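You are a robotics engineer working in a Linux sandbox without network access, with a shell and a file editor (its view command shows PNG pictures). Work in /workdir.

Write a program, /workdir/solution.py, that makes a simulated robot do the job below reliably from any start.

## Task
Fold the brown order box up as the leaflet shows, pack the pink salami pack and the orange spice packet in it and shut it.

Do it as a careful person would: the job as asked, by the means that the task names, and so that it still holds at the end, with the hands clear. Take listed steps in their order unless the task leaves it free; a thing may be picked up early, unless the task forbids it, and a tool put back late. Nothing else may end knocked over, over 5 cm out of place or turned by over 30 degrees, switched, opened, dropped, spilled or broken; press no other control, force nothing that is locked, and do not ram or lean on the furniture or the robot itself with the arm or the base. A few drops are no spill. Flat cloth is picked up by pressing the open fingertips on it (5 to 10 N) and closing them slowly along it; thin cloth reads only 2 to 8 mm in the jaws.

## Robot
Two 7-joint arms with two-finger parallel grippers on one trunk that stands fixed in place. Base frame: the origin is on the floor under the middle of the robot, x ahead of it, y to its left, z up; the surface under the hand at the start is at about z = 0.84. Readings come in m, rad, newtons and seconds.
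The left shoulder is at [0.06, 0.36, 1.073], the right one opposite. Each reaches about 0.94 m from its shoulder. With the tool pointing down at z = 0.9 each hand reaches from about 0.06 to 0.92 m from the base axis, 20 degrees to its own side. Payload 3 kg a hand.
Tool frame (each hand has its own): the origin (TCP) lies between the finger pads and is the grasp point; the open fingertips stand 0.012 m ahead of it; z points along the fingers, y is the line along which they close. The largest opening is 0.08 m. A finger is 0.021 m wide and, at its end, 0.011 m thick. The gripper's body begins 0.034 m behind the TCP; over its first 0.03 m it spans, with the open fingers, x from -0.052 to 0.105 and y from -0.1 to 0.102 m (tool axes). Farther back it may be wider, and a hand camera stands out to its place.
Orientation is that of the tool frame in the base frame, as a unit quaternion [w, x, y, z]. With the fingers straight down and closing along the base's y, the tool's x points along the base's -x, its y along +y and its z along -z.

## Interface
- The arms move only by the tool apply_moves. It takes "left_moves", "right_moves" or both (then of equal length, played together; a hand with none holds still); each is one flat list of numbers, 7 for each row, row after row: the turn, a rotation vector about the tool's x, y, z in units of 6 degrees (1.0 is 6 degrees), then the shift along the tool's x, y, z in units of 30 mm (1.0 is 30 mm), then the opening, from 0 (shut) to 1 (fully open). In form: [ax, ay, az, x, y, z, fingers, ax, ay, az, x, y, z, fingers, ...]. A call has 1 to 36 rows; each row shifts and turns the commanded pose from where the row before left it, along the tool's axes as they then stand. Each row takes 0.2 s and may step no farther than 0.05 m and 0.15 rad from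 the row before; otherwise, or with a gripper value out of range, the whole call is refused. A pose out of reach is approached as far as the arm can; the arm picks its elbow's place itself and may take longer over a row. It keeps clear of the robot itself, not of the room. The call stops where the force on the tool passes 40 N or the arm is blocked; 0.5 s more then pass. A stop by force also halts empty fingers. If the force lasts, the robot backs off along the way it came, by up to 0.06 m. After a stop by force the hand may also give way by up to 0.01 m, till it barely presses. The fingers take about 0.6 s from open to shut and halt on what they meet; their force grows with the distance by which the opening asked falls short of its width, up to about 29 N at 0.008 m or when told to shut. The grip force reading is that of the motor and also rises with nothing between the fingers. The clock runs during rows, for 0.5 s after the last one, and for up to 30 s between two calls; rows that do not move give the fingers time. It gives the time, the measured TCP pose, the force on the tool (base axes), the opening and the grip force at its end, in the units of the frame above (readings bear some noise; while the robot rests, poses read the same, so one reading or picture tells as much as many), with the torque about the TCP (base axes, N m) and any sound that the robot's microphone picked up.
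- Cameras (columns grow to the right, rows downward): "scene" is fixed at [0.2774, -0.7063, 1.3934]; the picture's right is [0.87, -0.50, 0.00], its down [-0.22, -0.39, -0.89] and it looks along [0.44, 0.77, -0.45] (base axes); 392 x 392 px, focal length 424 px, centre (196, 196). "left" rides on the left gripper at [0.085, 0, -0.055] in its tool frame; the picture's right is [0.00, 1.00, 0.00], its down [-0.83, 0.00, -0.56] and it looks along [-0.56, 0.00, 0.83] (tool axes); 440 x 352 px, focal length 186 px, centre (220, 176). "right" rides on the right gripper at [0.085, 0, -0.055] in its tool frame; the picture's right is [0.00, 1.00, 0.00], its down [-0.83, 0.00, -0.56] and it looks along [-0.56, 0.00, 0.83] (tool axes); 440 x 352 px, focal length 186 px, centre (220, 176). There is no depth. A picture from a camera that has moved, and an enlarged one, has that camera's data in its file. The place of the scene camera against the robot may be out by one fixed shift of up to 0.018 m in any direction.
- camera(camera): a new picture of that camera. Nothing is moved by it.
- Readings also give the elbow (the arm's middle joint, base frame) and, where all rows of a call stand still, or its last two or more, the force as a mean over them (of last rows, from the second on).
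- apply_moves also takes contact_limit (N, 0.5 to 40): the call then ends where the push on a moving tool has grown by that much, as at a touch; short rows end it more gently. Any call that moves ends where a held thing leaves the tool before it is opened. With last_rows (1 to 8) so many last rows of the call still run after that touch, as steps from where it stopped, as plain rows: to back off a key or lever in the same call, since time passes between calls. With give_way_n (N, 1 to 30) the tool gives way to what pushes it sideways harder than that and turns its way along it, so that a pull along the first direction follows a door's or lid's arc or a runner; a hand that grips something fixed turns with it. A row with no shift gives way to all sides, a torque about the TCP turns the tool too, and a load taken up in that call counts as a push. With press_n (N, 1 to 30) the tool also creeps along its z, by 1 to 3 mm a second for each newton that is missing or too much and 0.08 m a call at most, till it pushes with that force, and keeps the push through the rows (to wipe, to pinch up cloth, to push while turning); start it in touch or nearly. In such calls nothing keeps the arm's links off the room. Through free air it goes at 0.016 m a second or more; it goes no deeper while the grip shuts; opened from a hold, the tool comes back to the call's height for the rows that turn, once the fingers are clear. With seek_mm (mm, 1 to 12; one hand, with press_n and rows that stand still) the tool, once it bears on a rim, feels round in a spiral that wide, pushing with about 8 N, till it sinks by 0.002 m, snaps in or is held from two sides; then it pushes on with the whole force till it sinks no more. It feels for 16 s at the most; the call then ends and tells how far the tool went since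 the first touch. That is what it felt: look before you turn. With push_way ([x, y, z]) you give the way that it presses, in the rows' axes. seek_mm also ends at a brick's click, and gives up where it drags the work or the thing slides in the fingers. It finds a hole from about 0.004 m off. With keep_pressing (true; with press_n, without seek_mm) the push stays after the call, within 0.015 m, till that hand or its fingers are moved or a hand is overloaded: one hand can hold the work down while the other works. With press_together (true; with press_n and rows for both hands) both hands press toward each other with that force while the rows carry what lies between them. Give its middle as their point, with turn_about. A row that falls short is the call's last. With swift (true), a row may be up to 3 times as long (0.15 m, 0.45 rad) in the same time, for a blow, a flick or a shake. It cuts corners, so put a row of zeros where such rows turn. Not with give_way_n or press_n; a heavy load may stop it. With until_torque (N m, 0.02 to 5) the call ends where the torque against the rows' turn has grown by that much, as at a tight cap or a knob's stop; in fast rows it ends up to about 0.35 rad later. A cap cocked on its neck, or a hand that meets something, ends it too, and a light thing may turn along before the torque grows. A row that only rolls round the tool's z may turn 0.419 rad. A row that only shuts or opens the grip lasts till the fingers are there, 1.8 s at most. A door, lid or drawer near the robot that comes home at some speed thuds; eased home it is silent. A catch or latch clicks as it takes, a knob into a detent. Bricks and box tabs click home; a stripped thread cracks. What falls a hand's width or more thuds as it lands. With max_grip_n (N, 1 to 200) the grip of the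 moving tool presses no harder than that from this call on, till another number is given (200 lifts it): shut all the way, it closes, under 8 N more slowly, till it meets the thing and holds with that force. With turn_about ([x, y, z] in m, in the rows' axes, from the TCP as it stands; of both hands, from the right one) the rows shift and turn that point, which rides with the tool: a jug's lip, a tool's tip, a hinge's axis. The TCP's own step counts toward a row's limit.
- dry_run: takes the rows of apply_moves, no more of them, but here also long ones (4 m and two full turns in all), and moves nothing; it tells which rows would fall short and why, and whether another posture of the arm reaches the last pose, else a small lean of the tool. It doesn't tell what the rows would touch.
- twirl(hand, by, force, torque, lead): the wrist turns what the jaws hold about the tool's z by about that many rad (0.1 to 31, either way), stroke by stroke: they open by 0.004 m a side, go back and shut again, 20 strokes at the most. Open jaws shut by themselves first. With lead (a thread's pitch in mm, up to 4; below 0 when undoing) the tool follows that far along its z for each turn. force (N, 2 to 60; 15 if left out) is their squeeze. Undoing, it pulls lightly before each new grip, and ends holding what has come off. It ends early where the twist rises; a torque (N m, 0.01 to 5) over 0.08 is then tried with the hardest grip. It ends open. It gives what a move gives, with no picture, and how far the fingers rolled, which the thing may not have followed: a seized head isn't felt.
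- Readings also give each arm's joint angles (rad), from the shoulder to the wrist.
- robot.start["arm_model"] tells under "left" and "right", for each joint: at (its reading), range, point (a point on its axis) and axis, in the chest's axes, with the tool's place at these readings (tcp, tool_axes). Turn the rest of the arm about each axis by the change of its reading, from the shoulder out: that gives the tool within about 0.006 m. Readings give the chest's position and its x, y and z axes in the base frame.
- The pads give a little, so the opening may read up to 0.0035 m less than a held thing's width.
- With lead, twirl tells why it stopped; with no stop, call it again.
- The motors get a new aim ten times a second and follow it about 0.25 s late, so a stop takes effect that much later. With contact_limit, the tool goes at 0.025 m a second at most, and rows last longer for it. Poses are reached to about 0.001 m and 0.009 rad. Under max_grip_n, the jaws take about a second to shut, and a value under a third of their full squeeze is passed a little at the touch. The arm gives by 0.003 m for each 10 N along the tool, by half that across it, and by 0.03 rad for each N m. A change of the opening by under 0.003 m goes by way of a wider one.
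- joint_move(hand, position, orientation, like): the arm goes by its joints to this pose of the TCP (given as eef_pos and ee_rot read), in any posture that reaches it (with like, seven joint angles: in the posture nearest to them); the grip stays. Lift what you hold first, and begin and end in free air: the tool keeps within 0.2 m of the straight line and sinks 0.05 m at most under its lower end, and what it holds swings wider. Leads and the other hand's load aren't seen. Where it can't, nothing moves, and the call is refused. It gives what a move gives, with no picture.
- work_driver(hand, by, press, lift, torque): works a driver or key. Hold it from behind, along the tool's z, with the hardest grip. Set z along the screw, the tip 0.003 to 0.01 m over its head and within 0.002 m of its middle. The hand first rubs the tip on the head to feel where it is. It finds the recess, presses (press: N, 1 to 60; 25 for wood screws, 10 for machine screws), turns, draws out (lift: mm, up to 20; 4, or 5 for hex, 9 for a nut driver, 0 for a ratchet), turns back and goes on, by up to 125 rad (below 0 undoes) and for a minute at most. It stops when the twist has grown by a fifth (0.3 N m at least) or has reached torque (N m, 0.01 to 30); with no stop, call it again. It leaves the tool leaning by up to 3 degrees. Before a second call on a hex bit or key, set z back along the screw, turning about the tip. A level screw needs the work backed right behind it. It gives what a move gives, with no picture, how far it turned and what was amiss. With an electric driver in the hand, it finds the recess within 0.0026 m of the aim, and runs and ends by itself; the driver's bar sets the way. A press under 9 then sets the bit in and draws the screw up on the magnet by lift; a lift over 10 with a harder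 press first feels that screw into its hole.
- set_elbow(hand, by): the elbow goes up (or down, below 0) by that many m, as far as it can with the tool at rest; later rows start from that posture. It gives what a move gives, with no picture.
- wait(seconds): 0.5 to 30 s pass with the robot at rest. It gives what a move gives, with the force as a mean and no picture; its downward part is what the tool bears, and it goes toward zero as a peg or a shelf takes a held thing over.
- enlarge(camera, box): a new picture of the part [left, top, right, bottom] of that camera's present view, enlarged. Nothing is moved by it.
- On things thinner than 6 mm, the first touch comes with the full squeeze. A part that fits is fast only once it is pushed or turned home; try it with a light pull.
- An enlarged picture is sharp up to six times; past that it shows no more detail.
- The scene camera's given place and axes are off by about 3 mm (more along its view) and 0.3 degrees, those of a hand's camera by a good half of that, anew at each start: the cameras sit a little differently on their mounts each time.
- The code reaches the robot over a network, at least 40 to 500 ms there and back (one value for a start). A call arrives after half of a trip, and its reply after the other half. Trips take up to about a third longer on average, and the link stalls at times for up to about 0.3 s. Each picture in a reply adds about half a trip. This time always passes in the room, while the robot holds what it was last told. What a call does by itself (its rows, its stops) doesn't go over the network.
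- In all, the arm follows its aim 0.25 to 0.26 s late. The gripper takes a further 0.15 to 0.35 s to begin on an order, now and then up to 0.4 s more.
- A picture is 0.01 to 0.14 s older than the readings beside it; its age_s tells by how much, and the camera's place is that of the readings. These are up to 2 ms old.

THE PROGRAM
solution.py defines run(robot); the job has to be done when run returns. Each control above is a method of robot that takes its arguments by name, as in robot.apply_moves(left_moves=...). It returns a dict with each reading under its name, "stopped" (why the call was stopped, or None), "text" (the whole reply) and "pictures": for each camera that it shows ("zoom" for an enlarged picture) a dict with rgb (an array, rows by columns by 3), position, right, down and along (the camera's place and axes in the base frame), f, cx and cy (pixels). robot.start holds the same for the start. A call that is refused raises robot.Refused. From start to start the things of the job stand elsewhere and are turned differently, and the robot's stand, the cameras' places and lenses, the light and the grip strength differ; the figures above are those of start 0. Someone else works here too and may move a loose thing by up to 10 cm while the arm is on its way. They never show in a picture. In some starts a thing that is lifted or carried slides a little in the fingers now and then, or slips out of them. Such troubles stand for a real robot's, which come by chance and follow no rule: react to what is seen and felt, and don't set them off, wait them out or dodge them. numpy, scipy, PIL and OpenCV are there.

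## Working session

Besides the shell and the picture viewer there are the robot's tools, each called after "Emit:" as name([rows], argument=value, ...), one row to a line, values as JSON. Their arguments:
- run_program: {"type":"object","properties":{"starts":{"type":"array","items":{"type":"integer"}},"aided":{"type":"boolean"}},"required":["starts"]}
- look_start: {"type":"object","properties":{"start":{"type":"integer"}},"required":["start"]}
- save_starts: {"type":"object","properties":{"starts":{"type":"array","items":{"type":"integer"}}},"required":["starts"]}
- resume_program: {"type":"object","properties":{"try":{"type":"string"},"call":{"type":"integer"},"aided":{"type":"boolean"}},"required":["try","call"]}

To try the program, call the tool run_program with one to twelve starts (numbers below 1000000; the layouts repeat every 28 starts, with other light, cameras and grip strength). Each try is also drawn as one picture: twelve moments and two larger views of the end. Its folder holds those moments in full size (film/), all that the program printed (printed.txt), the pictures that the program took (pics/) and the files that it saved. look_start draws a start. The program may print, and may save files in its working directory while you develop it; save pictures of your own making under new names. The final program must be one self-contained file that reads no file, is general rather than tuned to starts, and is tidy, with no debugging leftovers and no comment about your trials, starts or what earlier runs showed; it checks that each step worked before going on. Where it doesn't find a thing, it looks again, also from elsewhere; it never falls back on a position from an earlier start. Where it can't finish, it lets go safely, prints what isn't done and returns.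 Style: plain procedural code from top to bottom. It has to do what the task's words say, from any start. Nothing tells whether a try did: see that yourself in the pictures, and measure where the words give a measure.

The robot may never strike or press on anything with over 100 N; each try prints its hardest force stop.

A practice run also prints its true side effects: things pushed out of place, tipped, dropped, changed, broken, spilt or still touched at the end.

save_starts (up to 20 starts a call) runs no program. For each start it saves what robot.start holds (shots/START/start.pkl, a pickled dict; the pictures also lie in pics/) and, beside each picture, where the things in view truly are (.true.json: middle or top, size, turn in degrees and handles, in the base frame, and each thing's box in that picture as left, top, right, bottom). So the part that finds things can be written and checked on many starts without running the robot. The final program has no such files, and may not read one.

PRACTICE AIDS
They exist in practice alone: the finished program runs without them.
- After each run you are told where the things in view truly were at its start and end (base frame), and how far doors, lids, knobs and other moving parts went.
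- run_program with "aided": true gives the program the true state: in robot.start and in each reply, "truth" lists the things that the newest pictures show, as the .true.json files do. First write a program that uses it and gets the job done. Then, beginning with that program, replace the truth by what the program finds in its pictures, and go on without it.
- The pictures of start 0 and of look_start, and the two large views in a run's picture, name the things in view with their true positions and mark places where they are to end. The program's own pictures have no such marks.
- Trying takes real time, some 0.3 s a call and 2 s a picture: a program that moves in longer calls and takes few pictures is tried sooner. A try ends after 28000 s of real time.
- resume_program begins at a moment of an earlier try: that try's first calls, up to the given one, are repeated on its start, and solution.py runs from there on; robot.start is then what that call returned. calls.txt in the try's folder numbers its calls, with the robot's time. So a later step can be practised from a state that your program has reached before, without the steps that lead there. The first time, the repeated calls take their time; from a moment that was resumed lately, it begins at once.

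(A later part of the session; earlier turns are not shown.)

```bash
cd /workdir; cat dev/p5_lid.py; cat dev/build.py dev/hook.py dev/sum.sh
```

```text
# ---------------------------------------------------------------- the lid's flaps

def lid_point(elevation, u, radius, inward=0):
    """A point of the lid's plane for a lid that rises at `elevation` from straight back."""
    return lid_hinge(state['back wall']) + rot_x(elevation) @ [u, radius, inward]


def fold_wing(robot, side):
    """Raise the lid by its wing, pinch the wing and turn it in, then smooth it down onto the lid."""
    def under(u, v, z, opening=80):
        return put([side * u, v, z], tool(90 - 90 * side, 45), opening, (0, -side * opening / 2, 12))

    def pinched(elevation, angle, opening=0):
        axes = rot_x(elevation) @ rot_y(-side * angle)
        point = lid_point(elevation, side * 77, 53) + axes @ [side * 37, 0, 0]
        return put(point, axes @ rot_x(-90) @ tool(90 - 90 * side, 52), opening, (0, 0, 0))

    def smoothing(elevation, angle, distance, opening=56):
        point = lid_point(elevation, side * 77, 48) + rot_x(elevation) @ rot_y(-side * angle) @ [side * distance, 0, -1.5]
        return put(point, rot_y(side * 18) @ tool(-90, 15), opening, (0, -side * opening / 2, 12))

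    low = lid_point(lid_elevation(), 0, 67) - 30 * UP
    high = lid_hinge(state['back wall']) + [0, 14, 44]
    move(robot, side, under(170, low[1], low[2] + 90), under(150, low[1], low[2] + 10), step=40)
    move(robot, side, under(112, *low[1:]), step=15)
    move(robot, side, *[under(112 - 8 * t, low[1] + (high[1] - low[1]) * t, low[2] + (high[2] - low[2]) * sin(90 * t), 80 - 48 * t)
                        for t in np.linspace(0, 1, 9)[1:]])
    move(robot, side, pinched(78, 0, 24), step=10)
    pinch(robot, side, 'wing')
    move(robot, side, *[pinched(np.interp(t, (0, 0.4, 1), (78, 48, 55)), 90 * t) for t in np.linspace(0, 1, 17)[1:]], swing=8)
    grip(robot, side, 12)
    move(robot, side, smoothing(48, 90, 30, 24), smoothing(40, 105, 32), smoothing(28, 125, 36), step=6)
    move(robot, side, smoothing(15, 145, 40), smoothing(7, 163, 41), step=6)
    move(robot, side, smoothing(12, 150, 38), smoothing(25, 120, 35), smoothing(32, 85, 35), step=4)
    move(robot, side, smoothing(35, 75, 40), smoothing(35, 80, 80))
    move(robot, side, shifted(side, [side * 80, -30, 80]))


def fold_tuck(robot):
    """Raise the lid, pinch the tuck and fold it in while the lid goes back again."""
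    axes = tool(180, 10)

    def behind(elevation, radius, opening=48, gap=0):
        return put(lid_point(elevation, -25, radius) + [0, gap + 1.5, 0], axes, opening, (0, opening / 2, 0))

    def pinched(elevation, angle, opening=0):
        point = lid_point(elevation, -25, 89.7) + rot_x(elevation + angle) @ [0, 44, 0]
        return put(point, rot_x(elevation + angle - 90) @ axes, opening, (0, 0, 0))

    now = lid_elevation()
    move(robot, LEFT, behind(60, 210), behind(now, 175), behind(now - 6, 144, gap=10), step=40)
    move(robot, LEFT, *[behind(e, np.interp(e, (now, 80), (138, 132)), np.interp(e, (55, 80), (48, 24)))
                        for e in np.linspace(now - 6, 78, 11)])
    move(robot, LEFT, pinched(78, 3, 24), step=10)
    pinch(robot, LEFT, 'tuck')
    move(robot, LEFT, *[pinched(78 - 73 * t, 3 + 107 * t) for t in np.linspace(0, 1, 16)[1:]])
    move(robot, LEFT, *[pinched(5 + 25 * t, 110 - 50 * t) for t in np.linspace(0, 1, 11)[1:]])
    grip(robot, LEFT, 30)
    move(robot, LEFT, backed_off(aim[LEFT], 50))


def prepare_right_wing(robot):
    take_side_wall(robot, LEFT)
    look(robot, [RIGHT])
    if state['wing', RIGHT] < 85:
        fold_wing(robot, RIGHT)
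    release(robot, LEFT, 24)
    look(robot, BOTH, {('wing', RIGHT): 97})
    require(state['wing', RIGHT] > 82, 'the right wing does not stay folded')


def prepare_left_wing(robot):
    take_side_wall(robot, RIGHT)
    look(robot, [LEFT])
    if state['wing', LEFT] < 85:
        fold_wing(robot, LEFT)
    look(robot, [LEFT], {('wing', LEFT): 97})
    require(state['wing', LEFT] > 82, 'the left wing does not stay folded')


def prepare_tuck(robot):
    take_side_wall(robot, RIGHT)
    if state['tuck'] < 35:
        fold_tuck(robot)
    release(robot, RIGHT, 24)
    look(robot, BOTH, {'tuck': 55})
    require(state['tuck'] > 35, 'the tuck does not stay folded')


# ---------------------------------------------------------------- packing

def grasp_pose(middle, direction, height, opening):
    """The right hand across a packet, leaning a little away from the leaflet."""
    azimuth = (direction - 20) % 180 - 160
    axes = tool(azimuth) @ rot_x(-6 * sin(azimuth - scene['bearing']))
    return np.array([*middle, scene['height'] + height]), axes, opening


def pick_up(robot, name):
    length, width = PACKETS[name]
    found = search_packet(robot, name)
    for _ in range(4):
        move(robot, RIGHT, grasp_pose(*found, PACKET_TOP + 100, 80), step=40)
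        closer = find_packet(take_view(robot, RIGHT), name, length, width) or search_packet(robot, name)
        moved, found = np.linalg.norm(closer[0] - found[0]), closer
        if moved < 10:
            break
    scene[name] = found[0]
    move(robot, RIGHT, grasp_pose(*found, PACKET_TOP + 30, width + 14), grasp_pose(*found, PACKET_TOP + 2, width + 14), step=12)
    grip(robot, RIGHT, 0, max_grip_n=25)
    require(abs(reading[RIGHT]['opening'] - width) < 7, f'the right hand did not get hold of the {name}')


def lies_in_box(robot, name, top):
    """Whether a packet is seen lying in the box, with its top that high."""
    view = take_view(robot, RIGHT, view_pose(box_origin(), state['yaw'], 30, 330))
    patches = blobs(cv2.morphologyEx(view[name], cv2.MORPH_CLOSE, np.ones((5, 5), np.uint8)), 200)
    return any(np.all(np.abs(to_box(unproject(view, pixels, top))[:, :2]) < [88, 52]) for pixels in patches)


def pack(robot, name, floor):
    """Lay a packet lengthwise into the box, on what lies `floor` above the counter there."""
    width = PACKETS[name][1]
    if (name, 'lifted') in done and lies_in_box(robot, name, floor + 18):
        return
    pick_up(robot, name)
    done.add((name, 'lifted'))
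    move(robot, RIGHT, backed_off(aim[RIGHT], 0, 85), step=15)
    look(robot, [LEFT])
    middle = (state['front wall'] - state['back wall']) / 2 + 4
    axes = rot_x(7) @ tool(0)
    move(robot, RIGHT, put([190, -15, 95], axes), put([0, middle - 8, 95], axes), step=20)
    require(reading[RIGHT]['opening'] > width - 7, f'the {name} slipped out of the hand')
    move(robot, RIGHT, put([0, middle, 46], axes), step=8)
    grip(robot, RIGHT, width + 6, max_grip_n=200)
    move(robot, RIGHT, backed_off(aim[RIGHT], 60), step=15)
    require(lies_in_box(robot, name, floor + 18), f'the {name} does not lie in the box')


def pack_salami(robot):
    pack(robot, 'salami pack', 3)


def pack_spice(robot):
    pack(robot, 'spice packet', 21)


# ---------------------------------------------------------------- shutting

def hold_wall_top(robot):
    """Hold the box down with the right fingertips, clear of the lid's way."""
    def fingers(u, z):
        return put([u, -6, z], tool(0, 35), 56, (3, 0, 12))

    if reading[RIGHT]['force'][2] < 8:
        move(robot, RIGHT, fingers(150, 130), fingers(90, 80), step=40)
        move(robot, RIGHT, fingers(90, 66), step=10)
        bear_down(robot, RIGHT, 25)


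def bring_lid_over(robot):
    """Push the lid over from behind, far enough that it stays half shut."""
    def finger(elevation, radius, gap=1.5):
        hinge = lid_hinge(np.interp(elevation, (60, 180), (state['back wall'], 90)))
        return put(hinge + rot_x(elevation) @ [-10, radius, -gap], tool(180, 10), 0, (0, -11, 12))

    now = lid_elevation()
    behind = card_point('tuck', 0, 251)[1] + 25
    move(robot, LEFT, put([-10, behind + 11, 215], tool(180, 10)), step=40)
    move(robot, LEFT, put([-10, behind + 11, 130], tool(180, 10)), finger(now - 12, 104), step=20)
    stations = [(e, r) for e, r in ((45, 92), (60, 88), (90, 82), (105, 78), (125, 75), (146, 75), (160, 75), (171, 75)) if e > now]
    move(robot, LEFT, *[finger(*station) for station in stations], step=7)
    move(robot, LEFT, finger(155, 75), finger(135, 75), finger(120, 75), step=5)
    move(robot, LEFT, shifted(LEFT, [-30, 10, 70]))


def guide_tuck_in(robot):
    """Bend the tuck under with the near finger, and lower it behind the front wall."""
    def finger(back_wall, elevation, angle, distance, gap=0):
        point = (lid_hinge(back_wall) + rot_x(elevation) @ [-10, 89.7, 0]
                 + rot_x(elevation + angle) @ [0, distance, -1.5 - gap])
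        return put(point, rot_x(6) @ tool(180), 80, (0, -40, 12))

    wall, now, tuck = state['back wall'], lid_elevation(), state['tuck']
    move(robot, LEFT, backed_off(finger(wall, now, tuck, 38, 40), 30), finger(wall, now, tuck, 38, 8), step=30)
    move(robot, LEFT, finger(wall, (now + 136) / 2, 75, 37), finger(wall, 136, 92, 36), finger(85, 136, 100, 36),
         finger(81, 138, 108, 35), step=5)
    move(robot, LEFT, finger(81, 146, 106, 35), finger(81, 152, 104, 34), finger(82, 156, 102, 32), step=4)
    move(robot, LEFT, shifted(LEFT, [0, -10, 4]), step=3)
    move(robot, LEFT, shifted(LEFT, [0, 0, 60]))


def press_lid_down(robot):
    def finger(elevation, rise=0):
        return put(lid_point(elevation, -10, 72, -1.5) + rise * UP, tool(180), 0, (0, -11, 12))

    now = min(lid_elevation(), 176)
    move(robot, LEFT, finger(now, 60), finger(now, 6), step=30)
    move(robot, LEFT, *[finger(elevation) for elevation in np.linspace(now, 181, 9)], step=4)
    move(robot, LEFT, finger(181, 10), finger(181, 60), step=15)


def square_back_wall(robot):
    def finger(v, z):
        return put([-10, v, z], tool(180), 0, (0, -11, 12))

    move(robot, LEFT, finger(72, 110), finger(72, 52), step=25)
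    move(robot, LEFT, finger(48, 52), step=3)
    move(robot, LEFT, finger(56, 52), step=2)
    move(robot, LEFT, finger(70, 52), finger(70, 110))


def shut_lid(robot):
    look(robot, BOTH)
    hold_wall_top(robot)
    look(robot, [LEFT])
    if lid_elevation() < 120:
        bring_lid_over(robot)
        look(robot, [LEFT], {'back wall': 89, 'lid': 42, 'tuck': 55})
        require(lid_elevation() > 112, 'the lid does not stay half shut')
    if state['tuck'] < 80 and lid_elevation() < 150:
        guide_tuck_in(robot)
        look(robot, [LEFT], {'back wall': 86, 'lid': 68, 'tuck': 102})
        require(lid_elevation() > 146, 'the tuck did not go in behind the front wall')
    press_lid_down(robot)
    square_back_wall(robot)
    ease_off(robot, RIGHT)
    move(robot, RIGHT, shifted(RIGHT, [0, 0, 12]), shifted(RIGHT, [70, 0, 90]))
    look(robot, BOTH, {'back wall': 88, 'lid': 92, 'tuck': 88})
    require(abs(lid_elevation() - 180) < 6, 'the lid does not stay shut')


# ---------------------------------------------------------------- the job

def let_go(robot):
    """Open both hands and lift them clear."""
    for hand in BOTH:
        try:
            ease_off(robot, hand)
            grip(robot, hand, min(80, reading[hand]['opening'] + 16), max_grip_n=200)
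            clear = max(0, scene['height'] + 220 - aim[hand][0][2])
            move(robot, hand, backed_off(aim[hand], 40), backed_off(aim[hand], 40, clear), slack=150)
        except (Failed, robot.Refused) as trouble:
            print(f'while letting go: {trouble}')


def attempt(robot, step):
    """Do a step; where it fails, let go, look again and try anew."""
    for tries in range(3):
        try:
            if tries and step not in (survey, lay_blank_ready):
                look(robot, BOTH)
            step(robot)
            return True
        except (Failed, robot.Refused) as trouble:
            print(f'{step.__name__}: {trouble}')
            let_go(robot)
    return False


STEPS = [survey, lay_blank_ready, calibrate, raise_back_wall, fold_front_wall, build_right_side, open_lid_wide,
         build_left_side, prepare_right_wing, prepare_left_wing, prepare_tuck, pack_salami, pack_spice, shut_lid]


def begin(robot):
    note(robot.start)
    scene.update(height=840., bearing=0.)
    state.update(dict.fromkeys(CREASES, 0), x=0., y=0., yaw=0., blur=0.)
    state.update({('mount', hand, k): 0. for hand in BOTH for k in range(6)})
    for hand in BOTH:
        aim[hand] = (reading[hand]['place'], reading[hand]['axes'], 80)


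def run(robot):
    begin(robot)
    for number, step in enumerate(STEPS):
        if not attempt(robot, step):
            print('Not done:', ', '.join(left.__name__.replace('_', ' ') for left in STEPS[number:]))
            return
    print('The box is folded, packed and shut.')
"""build.py [final] [trace] [joints] [noretry] [stop=STEP] [resume=RUN:STEP]"""
import sys, glob, pickle, base64, zlib, py_compile
A=sys.argv[1:]; opt=dict(a.split('=') for a in A if '=' in a)
src='\n'.join(open(f).read().rstrip('\n')+'\n\n' for f in sorted(glob.glob('/workdir/dev/p[0-9]_*.py'))).rstrip('\n')+'\n'
if 'final' not in A:
    res=None
    if 'resume' in opt:
        r,step=opt['resume'].split(':'); d=glob.glob(f'/workdir/runs/{int(r):03d}_*')[0]
        raw=open(f'{d}/at_{step}.pkl','rb').read(); res=(step,base64.b64encode(zlib.compress(raw)).decode())
        print('resume',d.split('/')[-1],'call',pickle.loads(raw)['n'])
    src+=f"\nTRACE={'trace' in A}; JOINTS={'joints' in A}; NO_RETRY={'noretry' in A}; STOP_AT={opt.get('stop')!r}; RESUME={res!r}\n"+open('/workdir/dev/hook.py').read()
    if 'extra' in opt: src+=open('/workdir/dev/'+opt['extra']).read()
open('/workdir/solution.py','w').write(src); py_compile.compile('/workdir/solution.py',doraise=True)

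# ================= dev hook =================
import pickle, base64, sys, time, traceback, zlib
np.set_printoptions(precision=1, suppress=True, linewidth=220)
TR = {}
DEV = dict(n=0, fits=0, t0=time.time(), clock=0)
def log(*a):
    with open('log.txt', 'a') as f: print(*a, file=f)
def short(name):
    if isinstance(name, str): return {'front wall': 'FW', 'back wall': 'BW', 'lid': 'L', 'tuck': 'TF'}.get(name, name)
    return 'LR'[name[1] > 0] + {'front ear': 'FE', 'back ear': 'BE', 'wing': 'W', 'outer wall': 'OW', 'wall top': 'WT', 'inner wall': 'IW'}[name[0]]
def true_name(name):
    if isinstance(name, str): return {'tuck': 'tuck flap'}.get(name, name)
    return NAME[name[1]] + ' ' + {'wing': 'lid wing'}.get(name[0], name[0])
def true_state():
    out = {}
    b = TR.get('brown order box')
    if b and not b.get('old'):
        c = np.array(b['centre'][:2]) * 1000; a = b['yaw']; P = [c]
        for n, l in {'front wall': (0, -46.4), 'back wall': (0, 46.4), 'left outer wall': (-88.3, 0), 'right outer wall': (88.3, 0)}.items():
            if n in TR and not TR[n].get('old'): P.append(np.array(TR[n]['pivot'][:2]) * 1000 - rot_z(a)[:2, :2] @ l)
        c = np.mean(P, 0); out.update(x=c[0], y=c[1], yaw=a, tilt=b.get('tilt'))
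    for name in CREASES:
        t = TR.get(true_name(name))
        if t and not t.get('old') and 'now' in t: out[name] = t['now']
    return out
def angles_text(s, skip_done=True):
    return ' '.join(f'{short(n)}={s[n]:.0f}' for n in CREASES if n in s and abs(s[n]) > 0.9 and not (skip_done and n in done and abs(s[n] - 90) < 4))
def true_text():
    s = true_state(); text = angles_text(s)
    if 'x' in s:
        d = to_box(np.array([s['x'], s['y'], 840]))
        text += f" | box {d[0]:.0f},{d[1]:.0f},{(s['yaw'] - state['yaw'] + 180) % 360 - 180:.0f}" + (f" tilt {s['tilt']}" if s['tilt'] else '')
    for n in ('pink salami pack', 'orange spice packet'):
        if n in TR and not TR[n].get('old'):
            d = to_box(np.array(TR[n]['centre']) * 1000)
            if abs(d[0]) < 150 and abs(d[1]) < 150: text += f" | {n.split()[1]} {d} {(TR[n]['yaw'] - state['yaw'] + 90) % 180 - 90:.0f} t{TR[n].get('tilt')}"
    return text
class Proxy:
    def __init__(self, robot):
        self.robot, self.start, self.Refused = robot, robot.start, robot.Refused
        self.take(robot.start)
    def take(self, r):
        if 'truth' in r:
            tt = r['truth']; tt = tt['things'] if isinstance(tt, dict) else tt
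            for t in TR.values(): t['old'] = True
            for t in tt: TR[t['name'].replace('brown order box ', '')] = dict(t)
        DEV['clock'] = r.get('clock') or DEV['clock']
    def peek(self):
        if 'truth' in self.start:
            DEV['n'] += 1; self.take(self.robot.camera(camera='scene'))
    def __getattr__(self, method):
        def call(**k):
            try: r = getattr(self.robot, method)(**k)
            except self.Refused as e:
                DEV['n'] += 1; log('  REFUSED', method, str(e)[:300]); raise
            DEV['n'] += 1; self.take(r)
            if method in ('apply_moves', 'joint_move'):
                hand = LEFT if 'left_moves' in k or k.get('hand') == 'left' else RIGHT
                n = DEV['n']
                if TRACE: self.peek()
                f = [s for s in traceback.extract_stack() if s.name not in ('call', 'move', 'push', 'grip', 'push_till_felt', 'move_exactly')][-1]
                q = r[NAME[hand] + '_ee_rot']; axes = Rotation.from_quat([q[1], q[2], q[3], q[0]]).as_matrix()
                tip = to_box(np.array(r[NAME[hand] + '_eef_pos']) * 1000 + 12 * axes[:, 2])
                F = np.array(r.get(NAME[hand] + '_mean force', r[NAME[hand] + '_ft_force'])) @ rot_z(state['yaw'])
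                ex = [l.replace("hand out of reach, approached as far as the arm can", "OOR")[:170] for l in r['text'].split('\n') if l.strip() and not l.startswith(('left_', 'right_', 'chest', 'clock', 'taken')) and 'force on the tool changed' not in l and 'times;' not in l and 'stops so far' not in l and 'joints allow' not in l]
                log(f" {n} {f.name}:{f.lineno} {NAME[hand][0].upper()} {tip[0]:.0f},{tip[1]:.0f},{tip[2]:.1f} F{F[0]:.0f},{F[1]:.0f},{F[2]:.0f} w{r[NAME[hand] + '_gripper_width'] * 1000:.1f}",
                    ('q' + ','.join(f'{x:.1f}' for x in r[NAME[hand] + '_joint angles'])) if JOINTS else '', '|', true_text() if TRACE else '', *(['!!', ex] if ex else []))
            return r
        return call
_make_view = make_view
def make_view(picture, hand):
    view = _make_view(picture, hand)
    view['raw'] = {k: (np.array(picture[k]) if k != 'rgb' else np.array(picture['rgb'], np.uint8)) for k in ('rgb', 'position', 'right', 'down', 'along', 'f', 'cx', 'cy')}
    return view
_fit_box = fit_box
def fit_box(views, *args, **kw):
    DEV['fits'] += 1; before = dict(state); DEV['robot'].peek(); true = true_state(); t0 = time.time()
    try: _fit_box(views, *args, **kw)
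    finally:
        pickle.dump(dict(views=[(v['raw'], v['hand']) for v in views], args=args, kw=kw, before=before, after=dict(state), true=true, scene=dict(scene), done=set(done), step=DEV.get('step'), reading=dict(reading)),
                    open(f"fit{DEV['fits']:03d}.pkl", 'wb'))
        err = ''
        if 'x' in true: err = f"err {state['x'] - true['x']:.1f},{state['y'] - true['y']:.1f},{(state['yaw'] - true['yaw'] + 180) % 360 - 180:.1f} "
        err += ' '.join(f'{short(n)}{state[n] - true[n]:+.0f}' for n in CREASES if n in true and abs(state[n] - true[n]) > 2.5 and n not in done)
        log(f" FIT{DEV['fits']} {''.join(NAME[v['hand']][0] for v in views)} {state['x']:.0f},{state['y']:.0f},{state['yaw']:.1f} {angles_text(state)} cov{covered(views):.2f} mis{mismatch(views, state):.2f} {time.time() - t0:.1f}s || {err}")
_attempt = attempt
def attempt(robot, step):
    DEV['step'] = step.__name__
    log(f"== {step.__name__} call {DEV['n']} t={DEV['clock']} real {time.time() - DEV['t0']:.0f}s")
    pickle.dump(dict(state=state, scene=scene, aim=aim, done=done, sounds=sounds, reading=reading, n=DEV['n'], fits=DEV['fits']), open(f'at_{step.__name__}.pkl', 'wb'))
    if step.__name__ == STOP_AT: return False
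    ok = _attempt(robot, step)
    if step.__name__ in ('survey', 'calibrate'):
        log('  scene', {k: np.round(v, 1).tolist() for k, v in scene.items()}, 'mount', np.round([state['mount', h, k] for h in BOTH for k in range(6)], 2).tolist(), 'blur %.2f' % state['blur'])
    return ok
_print = print
def print(*a, **k):
    if not k: log('PRINT', *a)
    _print(*a, **k)
_let_go = let_go
def let_go(robot):
    if NO_RETRY: raise SystemExit
    _let_go(robot)
_run = run
_begin = begin
def begin(robot):
    _begin(robot)
    if RESUME:
        saved = pickle.loads(zlib.decompress(base64.b64decode(RESUME[1])))
        state.update(saved['state']); scene.update(saved['scene']); aim.update(saved['aim']); done.update(saved['done']); sounds.extend(saved['sounds'])
        for h in BOTH:
            if h not in reading: reading[h] = saved['reading'][h]
        DEV.update(n=saved['n'], fits=saved['fits'])
        STEPS[:] = STEPS[[s.__name__ for s in STEPS].index(RESUME[0]):]
def run(robot):
    DEV['robot'] = proxy = Proxy(robot)
    if RESUME and 'left_eef_pos' not in robot.start:
        saved = pickle.loads(zlib.decompress(base64.b64decode(RESUME[1]))); reading.update(saved['reading'])
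    try: _run(proxy)
    except SystemExit: pass
    except Exception:
        log(traceback.format_exc()); raise
    log(f"== end call {DEV['n']} t={DEV['clock']} real {time.time() - DEV['t0']:.0f}s")
# sum.sh RUN : summary of each start of a run
for d in /workdir/runs/$(printf %03d $1)_*; do echo "#### $(basename $d)"; grep -E "^==|PRINT|!!|REFUSED|Error|FIT${2}" $d/log.txt | sed -E 's/ q[-0-9.,]+ / /; s/ cov[0-9.]+ mis/ m/; s/ [0-9.]+s \|\|/ ||/' | cut -c1-${3:-200}; done
```

```bash
cd /workdir; ls runs | tail -8; sh dev/sum.sh 61 "" 170; for s in 22 23; do echo; echo "## $s"; tail -12 runs/061_start$s/log.txt | cut -c1-200; done
```

```text
059_start7
059_start8
060_start14
061_start0
061_start14
061_start22
061_start23
061_start8
#### 061_start0
== survey call 0 t=0 real 0s
 FIT1 l 691,245,-65.4  m0.17 || err 1.6,-0.8,-0.4 
== lay_blank_ready call 44 t=49.0 real 69s
 FIT2 l 691,245,-65.4  m0.17 || err 1.5,-0.7,-0.4 
 FIT3 l 682,276,-74.4  m0.15 || err 1.8,-0.9,-0.4 
 FIT4 l 620,303,-105.0  m0.16 || err 1.6,-3.3,0.0 
 FIT5 l 586,288,-85.3  m0.16 || err 1.9,-2.2,0.7 
 FIT6 l 547,246,-56.7  m0.14 || err 1.6,-1.2,0.3 
== calibrate call 100 t=107.7 real 166s
== raise_back_wall call 124 t=133.9 real 204s
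 FIT7 l 547,249,-56.6  m0.35 || err 0.8,0.7,0.4 
 FIT8 l 547,250,-56.7 BW=12 m0.35 || err 0.5,0.9,0.3 
 FIT9 lr 551,270,-89.1 BW=70 L=4 m0.08 || err 0.7,-0.2,-0.1 
== fold_front_wall call 197 t=209.2 real 351s
 FIT10 lr 576,267,-89.4 FW=47 BW=65 L=1 TF=2 m0.08 || err 0.8,-0.1,-0.4 
 FIT11 lr 580,266,-91.2 FW=83 BW=65 TF=2 LFE=-8 RFE=-13 m0.09 || err 0.4,-0.2,-0.2 LFE+3
== build_right_side call 255 t=273.6 real 492s
 FIT12 r 582,267,-90.5 FW=88 BW=63 L=4 LFE=-8 RFE=-9 m0.12 || err 1.1,0.9,0.5 LFE+3
 FIT13 r 583,268,-90.8 FW=87 BW=53 L=3 TF=1 LFE=-8 RFE=87 RBE=47 m0.12 || err 1.6,0.9,0.2 LFE+3 RFE+3 RBE-24
PRINT build_right_side: the ears do not stay folded in
== end call 293 t=312.4 real 601s
#### 061_start14
== survey call 0 t=0 real 0s
 FIT1 l 607,182,-86.4  m0.19 || err 0.1,0.5,-0.4 
== lay_blank_ready call 44 t=46.3 real 68s
 FIT2 l 608,182,-86.2  m0.19 || err -0.4,1.0,-0.2 
 FIT3 l 615,180,-82.5  m0.18 || err -0.6,0.8,-0.5 
 FIT4 l 620,239,-98.8  m0.17 || err 0.3,0.5,0.2 
 FIT5 l 521,185,-79.3  m0.18 || err -0.4,0.8,-0.3 
 FIT6 l 567,190,-56.6  m0.18 || err -0.2,1.1,-0.6 
== calibrate call 94 t=108.4 real 168s
== raise_back_wall call 118 t=135.0 real 204s
 FIT7 l 569,190,-56.3  m0.37 || err 1.9,0.5,-0.3 
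 FIT8 l 568,191,-56.5 BW=12 m0.36 || err 1.0,1.1,-0.5 
 FIT9 lr 555,187,-89.7 BW=71 L=4 TF=2 m0.14 || err 0.9,-0.4,0.3 
== fold_front_wall call 191 t=211.6 real 358s
 FIT10 lr 579,179,-90.2 FW=47 BW=65 L=3 TF=2 m0.14 || err 1.1,-0.7,-0.2 
 FIT11 lr 584,179,-91.9 FW=83 BW=63 L=6 LFE=-10 RFE=-12 m0.14 || err 0.6,-0.2,0.1 
== build_right_side call 249 t=274.8 real 504s
 FIT12 r 585,180,-91.5 FW=88 BW=61 L=9 LFE=-10 RFE=-10 m0.21 || err 0.4,0.5,0.5 BW-3 L+4
 FIT13 r 587,180,-91.8 FW=87 BW=48 L=11 TF=-2 LFE=-10 RFE=86 RBE=49 m0.19 || err 1.7,0.3,0.2 BW-3 L+6 RBE-21
PRINT build_right_side: the ears do not stay folded in
== end call 287 t=312.0 real 608s
#### 061_start22
== survey call 0 t=0 real 0s
 FIT1 l 668,379,-57.1  m0.15 || err 3.9,1.0,-0.1 
== lay_blank_ready call 44 t=64.5 real 79s
 FIT2 l 669,379,-57.0  m0.15 || err 3.7,0.5,-0.0 
 FIT3 l 650,420,-68.6  m0.14 || err 3.4,0.9,-0.6 
 63 push_blank:731 L -113,206,0.2 F-1,-0,0 w13.0 |  | box -0,-3,1 !! ['stopped in row 1 (left hand): the force on the tool passed its limit at 40 N (the readings are from
PRINT lay_blank_ready: the left hand was stopped: stopped in row 1 (left hand): the force on the tool passed its limit at 40 N (the readings are from after the stop); the
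== end call 64 t=96.2 real 125s
#### 061_start23
== survey call 0 t=0 real 0s
 FIT1 l 712,234,-64.1  m0.12 || err -1.8,-1.7,-0.1 
== lay_blank_ready call 47 t=59.8 real 77s
 FIT2 l 712,234,-64.1  m0.12 || err -2.2,-1.7,-0.1 
 FIT3 l 671,151,-47.6  m0.16 || err -1.9,-2.0,-0.6 
 FIT4 l 657,79,-34.4  m0.17 || err -1.5,-1.5,-0.4 
 82 push_blank:732 L -43,226,0.3 F-0,-0,-0 w0.0 |  | box 13,2,-9 !! ['stopped in row 6 (left hand): the force on the tool passed its limit at 40 N (the readings are from 
PRINT lay_blank_ready: the left hand was stopped: stopped in row 6 (left hand): the force on the tool passed its limit at 40 N (the readings are from after the stop); the
== end call 83 t=104.9 real 150s
#### 061_start8
== survey call 0 t=0 real 0s
 FIT1 l 749,279,37.1  m0.18 || err -0.2,2.0,0.1 
== lay_blank_ready call 44 t=59.2 real 75s
 FIT2 l 749,278,37.1  m0.18 || err 0.1,1.9,0.1 
 FIT3 l 709,331,6.2  m0.15 || err -0.3,1.5,0.2 
 FIT4 l 689,324,21.9  m0.15 || err 0.5,1.6,-0.1 
 FIT5 l 670,347,7.4  m0.14 || err 0.1,2.1,0.4 
 FIT6 l 647,375,-19.0  m0.50 || err -19.3,24.9,-23.0 
 FIT7 l 612,279,-9.2  m0.19 || err 0.3,2.1,-0.2 
 FIT8 l 571,290,-20.6  m0.16 || err 0.1,1.6,0.4 
 FIT9 l 549,257,-26.4  m0.18 || err 0.2,1.6,-0.4 
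 145 push_blank:732 L -89,216,-0.1 F-0,0,1 w14.2 | LWT=-1 LIW=-1 | box 1,-1,0 !! ['stopped in row 2 (left hand): the force on the tool passed its limit at 40 N (the readi
PRINT lay_blank_ready: the left hand was stopped: stopped in row 2 (left hand): the force on the tool passed its limit at 40 N (the readings are from after the stop); the
== end call 146 t=202.3 real 275s

## 22
 45 go_near:516 L -34,-3,314.7 F-1,-1,-0 w79.8 q0.1,0.1,-0.2,1.7,0.0,1.3,-0.1 |  | box -1,-3,0
 FIT2 l 669,379,-57.0  cov0.97 mis0.15 0.1s || err 3.7,0.5,-0.0 
 49 push_blank:730 L 151,-73,6.1 F1,-0,-0 w0.1 q0.3,0.6,-0.0,1.8,0.0,0.7,0.2 |  | box -2,-3,0
 51 push_blank:731 L 153,-73,1.7 F1,-0,-1 w0.1 q0.3,0.6,-0.0,1.8,0.0,0.7,0.2 |  | box -2,-3,0
 53 push_blank:731 L 152,-72,0.6 F-0,1,-1 w0.1 q0.3,0.6,-0.0,1.8,0.0,0.7,0.2 |  | box -2,-3,0
 55 push_blank:732 L 83,-101,39.5 F1,-1,-0 w0.1 q0.2,0.3,-0.1,2.1,0.0,0.7,0.2 |  | box -46,3,-11
 57 go_near:516 L -18,-8,316.3 F0,0,1 w79.9 q0.1,0.0,-0.2,1.8,0.0,1.3,-0.1 |  | box -3,-3,3
 FIT3 l 650,420,-68.6  cov0.97 mis0.14 0.2s || err 3.4,0.9,-0.6 
 61 push_blank:730 L -113,206,4.6 F0,0,1 w0.1 q-0.2,1.0,-0.2,1.0,0.2,1.1,-0.4 |  | box -0,-3,1
 63 push_blank:731 L -113,206,0.2 F-1,-0,0 w13.0 q-0.2,1.0,-0.2,1.0,0.2,1.1,-0.4 |  | box -0,-3,1 !! ['stopped in row 1 (left hand): the force on the tool passed its limit at 40 N (the readings are fr
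PRINT lay_blank_ready: the left hand was stopped: stopped in row 1 (left hand): the force on the tool passed its limit at 40 N (the readings are from after the stop); the commanded pose is now the mea
== end call 64 t=96.2 real 125s

## 23
 64 push_blank:730 L -119,201,5.4 F-1,-0,0 w0.0 q0.0,0.7,-0.0,1.7,0.0,0.8,-0.0 |  | box -0,3,1
 66 push_blank:731 L -119,202,0.9 F-0,1,1 w0.0 q0.0,0.7,-0.0,1.7,0.0,0.8,-0.0 |  | box -0,3,1
 68 push_blank:732 L -120,106,40.6 F-0,0,-0 w0.0 q0.1,0.4,-0.0,2.0,0.0,0.7,0.1 |  | box 44,-57,14
 70 go_near:516 L -55,17,316.8 F0,-0,-1 w79.7 q0.3,0.1,0.1,1.7,-0.0,1.3,0.4 |  | box 1,-2,-2
 FIT4 l 657,79,-34.4  cov0.96 mis0.17 0.1s || err -1.5,-1.5,-0.4 
 74 push_blank:730 L -99,216,8.3 F-0,0,1 w0.0 q0.1,0.5,-0.0,1.9,0.0,0.7,0.1 |  | box 0,2,0
 76 push_blank:731 L -99,215,2.9 F1,0,-0 w0.0 q0.1,0.6,-0.0,1.9,0.0,0.7,0.1 |  | box 0,2,0
 78 push_blank:731 L -97,216,0.4 F-0,-1,-1 w0.0 q0.1,0.6,-0.0,1.9,0.0,0.7,0.1 |  | box 0,2,0
 80 push_blank:731 L -95,215,0.6 F1,1,0 w0.0 q0.1,0.6,-0.0,1.9,0.0,0.7,0.1 |  | box 0,2,0
 82 push_blank:732 L -43,226,0.3 F-0,-0,-0 w0.0 q0.1,0.7,-0.0,1.6,0.0,0.8,0.1 |  | box 13,2,-9 !! ['stopped in row 6 (left hand): the force on the tool passed its limit at 40 N (the readings are from 
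PRINT lay_blank_ready: the left hand was stopped: stopped in row 6 (left hand): the force on the tool passed its limit at 40 N (the readings are from after the stop); the commanded pose is now the mea
== end call 83 t=104.9 real 150s
```

```bash
cd /workdir; grep -n "push_blank" runs/061_start8/log.txt | cut -c1-150 | head -60; cat dev/fitlib.py dev/t_fit.py
```

```text
26: 49 push_blank:730 L -163,-69,7.0 F-1,1,0 w0.0 q0.4,0.6,0.0,1.8,-0.0,0.7,0.4 |  | box -1,-1,-0
27: 51 push_blank:731 L -162,-69,2.3 F0,0,1 w0.0 q0.4,0.6,0.0,1.8,-0.0,0.7,0.4 |  | box -1,-1,-0
28: 53 push_blank:731 L -160,-69,0.8 F0,0,1 w0.0 q0.4,0.6,0.0,1.8,-0.0,0.7,0.4 |  | box -1,-1,-0
29: 55 push_blank:732 L -180,100,39.7 F-1,-1,-0 w0.0 q0.2,0.1,-0.0,2.4,0.0,0.6,0.2 |  | box -1,65,-31
32: 61 push_blank:730 L 92,216,3.0 F0,-0,1 w0.2 q-0.1,0.9,-0.2,1.3,0.2,1.0,-0.3 |  | box 0,-2,-0
33: 63 push_blank:731 L 92,215,0.2 F-2,-0,4 w0.2 q-0.1,0.9,-0.2,1.3,0.2,1.0,-0.3 |  | box 0,-2,-0
34: 65 push_blank:731 L 94,215,0.0 F1,-1,0 w0.2 q-0.1,0.9,-0.2,1.3,0.2,1.0,-0.3 |  | box 0,-2,-0
35: 67 push_blank:731 L 94,215,1.1 F1,-0,0 w0.2 q-0.1,0.9,-0.2,1.3,0.2,1.0,-0.3 |  | box 0,-2,-0
36: 69 push_blank:732 L 10,231,40.4 F0,0,-1 w0.2 q-0.1,0.6,-0.2,1.8,0.1,0.8,-0.4 |  | box -21,-7,16
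39: 75 push_blank:730 L -195,-65,6.9 F0,-0,-0 w0.0 q0.3,0.2,0.1,2.4,-0.0,0.5,0.4 |  | box -1,-1,0
40: 77 push_blank:731 L -195,-66,1.5 F0,0,-0 w0.0 q0.3,0.3,0.1,2.4,-0.0,0.5,0.4 |  | box -1,-1,0
41: 79 push_blank:731 L -198,-67,0.9 F0,0,0 w0.0 q0.3,0.2,0.1,2.4,-0.0,0.5,0.4 |  | box -1,-1,0
42: 81 push_blank:732 L -217,97,41.0 F-0,0,-1 w0.0 q0.1,-0.1,-0.0,2.8,-0.0,0.5,0.1 | LWT=-1 LIW=-1 | box -9,27,-15
45: 87 push_blank:730 L -200,-66,3.8 F0,1,1 w0.0 q0.2,0.1,0.1,2.6,-0.0,0.4,0.3 | LWT=-1 LIW=-1 | box -0,-2,-0
46: 89 push_blank:731 L -199,-66,0.3 F-0,0,1 w0.0 q0.2,0.1,0.1,2.6,-0.0,0.4,0.3 | LWT=-1 LIW=-1 | box -0,-2,-0
47: 91 push_blank:731 L -197,-65,1.3 F0,1,-1 w0.0 q0.2,0.1,0.1,2.6,-0.0,0.4,0.3 | LWT=-1 LIW=-1 | box -0,-2,-0
48: 93 push_blank:732 L -219,69,40.6 F-1,1,0 w0.0 q0.0,-0.1,-0.1,2.8,-0.0,0.5,-0.1 | LWT=-1 LIW=-1 | box -3,4,-3
51: 99 push_blank:730 L 42,273,5.4 F0,-0,-0 w0.0 q-0.2,0.9,-0.2,1.2,0.2,1.0,-0.4 |  | box 27,-18,23
52: 101 push_blank:731 L 42,272,1.5 F0,0,0 w0.0 q-0.2,0.9,-0.2,1.2,0.2,1.0,-0.4 |  | box 27,-18,23
53: 103 push_blank:731 L 39,276,0.2 F-1,-1,2 w0.0 q-0.2,1.0,-0.2,1.2,0.2,1.0,-0.4 |  | box 27,-18,23
54: 105 push_blank:731 L 41,275,1.7 F0,0,-1 w0.0 q-0.2,0.9,-0.2,1.2,0.2,1.0,-0.4 |  | box 27,-18,23
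55: 107 push_blank:732 L 95,111,39.0 F0,1,0 w0.0 q0.0,0.7,-0.2,1.5,0.1,0.9,-0.2 |  | box -0,-105,10
58: 113 push_blank:730 L 146,-70,4.8 F0,0,-0 w0.0 q0.3,0.7,-0.1,1.5,0.0,0.9,0.2 |  | box 0,-2,0
59: 115 push_blank:731 L 146,-72,0.5 F-1,0,-0 w0.0 q0.3,0.7,-0.1,1.5,0.0,0.9,0.2 |  | box 0,-2,0
60: 117 push_blank:731 L 150,-72,1.7 F0,-0,1 w0.0 q0.3,0.8,-0.1,1.5,0.0,0.9,0.2 |  | box 0,-2,0
61: 119 push_blank:731 L 150,-72,1.1 F-1,0,-0 w0.0 q0.3,0.8,-0.1,1.5,0.0,0.9,0.2 |  | box 0,-2,0
62: 121 push_blank:732 L 87,-103,40.7 F-0,0,-0 w0.0 q0.3,0.5,-0.0,1.8,0.0,0.8,0.3 |  | box -43,3,-12
65: 127 push_blank:730 L 37,277,4.8 F-0,-0,1 w0.1 q-0.0,0.6,-0.3,1.7,0.2,0.8,-0.4 | LWT=-1 | box 0,-1,-0
66: 129 push_blank:731 L 39,277,0.1 F-2,0,3 w0.1 q-0.0,0.7,-0.3,1.7,0.2,0.8,-0.4 | LWT=-1 | box 0,-1,-0
67: 131 push_blank:731 L 40,275,1.5 F-0,0,0 w0.1 q-0.0,0.7,-0.3,1.7,0.2,0.8,-0.4 | LWT=-1 | box 0,-1,-0
68: 133 push_blank:731 L 41,276,1.3 F-0,-0,0 w0.1 q-0.0,0.7,-0.3,1.7,0.2,0.8,-0.4 | LWT=-1 | box 0,-1,-0
69: 135 push_blank:732 L 62,226,40.9 F0,-0,-1 w0.1 q0.1,0.6,-0.3,1.8,0.2,0.8,-0.3 | LWT=-1 | box -8,-41,-5
72: 141 push_blank:730 L -95,215,5.8 F0,-1,-1 w0.0 q0.1,0.3,-0.4,2.3,0.2,0.5,-0.4 | LWT=-1 LIW=-1 | box 1,-1,0
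73: 143 push_blank:731 L -94,216,1.2 F1,0,0 w0.0 q0.1,0.3,-0.4,2.3,0.2,0.5,-0.4 | LWT=-1 LIW=-1 | box 1,-1,0
74: 145 push_blank:732 L -89,216,-0.1 F-0,0,1 w14.2 q0.1,0.3,-0.4,2.3,0.2,0.5,-0.4 | LWT=-1 LIW=-1 | box 1,-1,0 !! ['stopped in row 2 (left hand): the
import sys,time,glob,pickle
exec(''.join(open(f).read()+'\n' for f in sorted(glob.glob('/workdir/dev/p[1-2]_*.py'))))
def short(name):
    if isinstance(name, str): return {'front wall': 'FW', 'back wall': 'BW', 'lid': 'L', 'tuck': 'TF'}.get(name, name)
    return 'LR'[name[1] > 0] + {'front ear': 'FE', 'back ear': 'BE', 'wing': 'W', 'outer wall': 'OW', 'wall top': 'WT', 'inner wall': 'IW'}[name[0]]
def load_fit(run,k):
    d=pickle.load(open(glob.glob(f'/workdir/runs/{run:03d}_*/fit{k:03d}.pkl')[0],'rb')) if not isinstance(run,str) else pickle.load(open(run,'rb'))
    scene.clear();scene.update(d['scene']);state.clear();state.update(d['before']);done.clear();done.update(d['done']);reading.update(d['reading'])
    d['V']=[make_view(p,h) for p,h in d['views']]
    return d
def overlay(d,guess,colour=(0,255,0),sc=2,ims=None):
    out=[]
    for i,(v,(p,h)) in enumerate(zip(d['V'],d['views'])):
        im=cv2.resize(p['rgb'],None,fx=sc,fy=sc,interpolation=cv2.INTER_CUBIC) if ims is None else ims[i]
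        if guess:
          for name,(axes,origin) in panel_frames(guess).items():
            o=PANELS[name][3]; c=project(v,np.c_[o,np.full(len(o),1.5)]@axes.T+origin,guess)
            cv2.polylines(im,[np.round(((c+.5)*sc-.5)*8).astype(np.int32)],True,colour,1,cv2.LINE_AA,3)
        out.append(im)
    return out
def save(ims,cols=2,name='/workdir/tmp/a.png',crop=None):
    if crop: ims=[i[crop[1]:crop[3],crop[0]:crop[2]] for i in ims]
    ims=list(ims)
    while len(ims)%cols: ims.append(ims[0]*0)
    cv2.imwrite(name,np.vstack([np.hstack(ims[i:i+cols]) for i in range(0,len(ims),cols)])[...,::-1])
def errs(d,lim=2.5):
    t=d['true'];e=''
    if 'x' in t: e=f"{state['x'] - t['x']:.1f},{state['y'] - t['y']:.1f},{(state['yaw'] - t['yaw'] + 180) % 360 - 180:.1f} "
    return e+' '.join(f'{short(n)}{state[n] - t[n]:+.0f}' for n in CREASES if n in t and abs(state[n] - t[n]) > lim and n not in done)
"""t_fit.py GLOB... : refit saved fits, print errors (old | new)"""
exec(open('/workdir/dev/fitlib.py').read())
for g in sys.argv[1:]:
  for f in sorted(glob.glob(f'/workdir/runs/{g}*/fit*.pkl')):
    d=load_fit(f,0); state.update(d['after']); old=errs(d); state.update(d['before']); t0=time.time()
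    if not any(abs(d['true'].get(n,0))>5 for n in CREASES): continue
    try: fit_box(d['V'],*d['args']); new=errs(d)
    except Failed as e: new='FAILED '+str(e)
    print(f.split('/')[-2][:12],f[-7:-4],''.join(NAME[v['hand']][0] for v in d['V']),(d['step'] or '')[:14],'|',old,'=>',new,f'{time.time()-t0:.1f}s')
```

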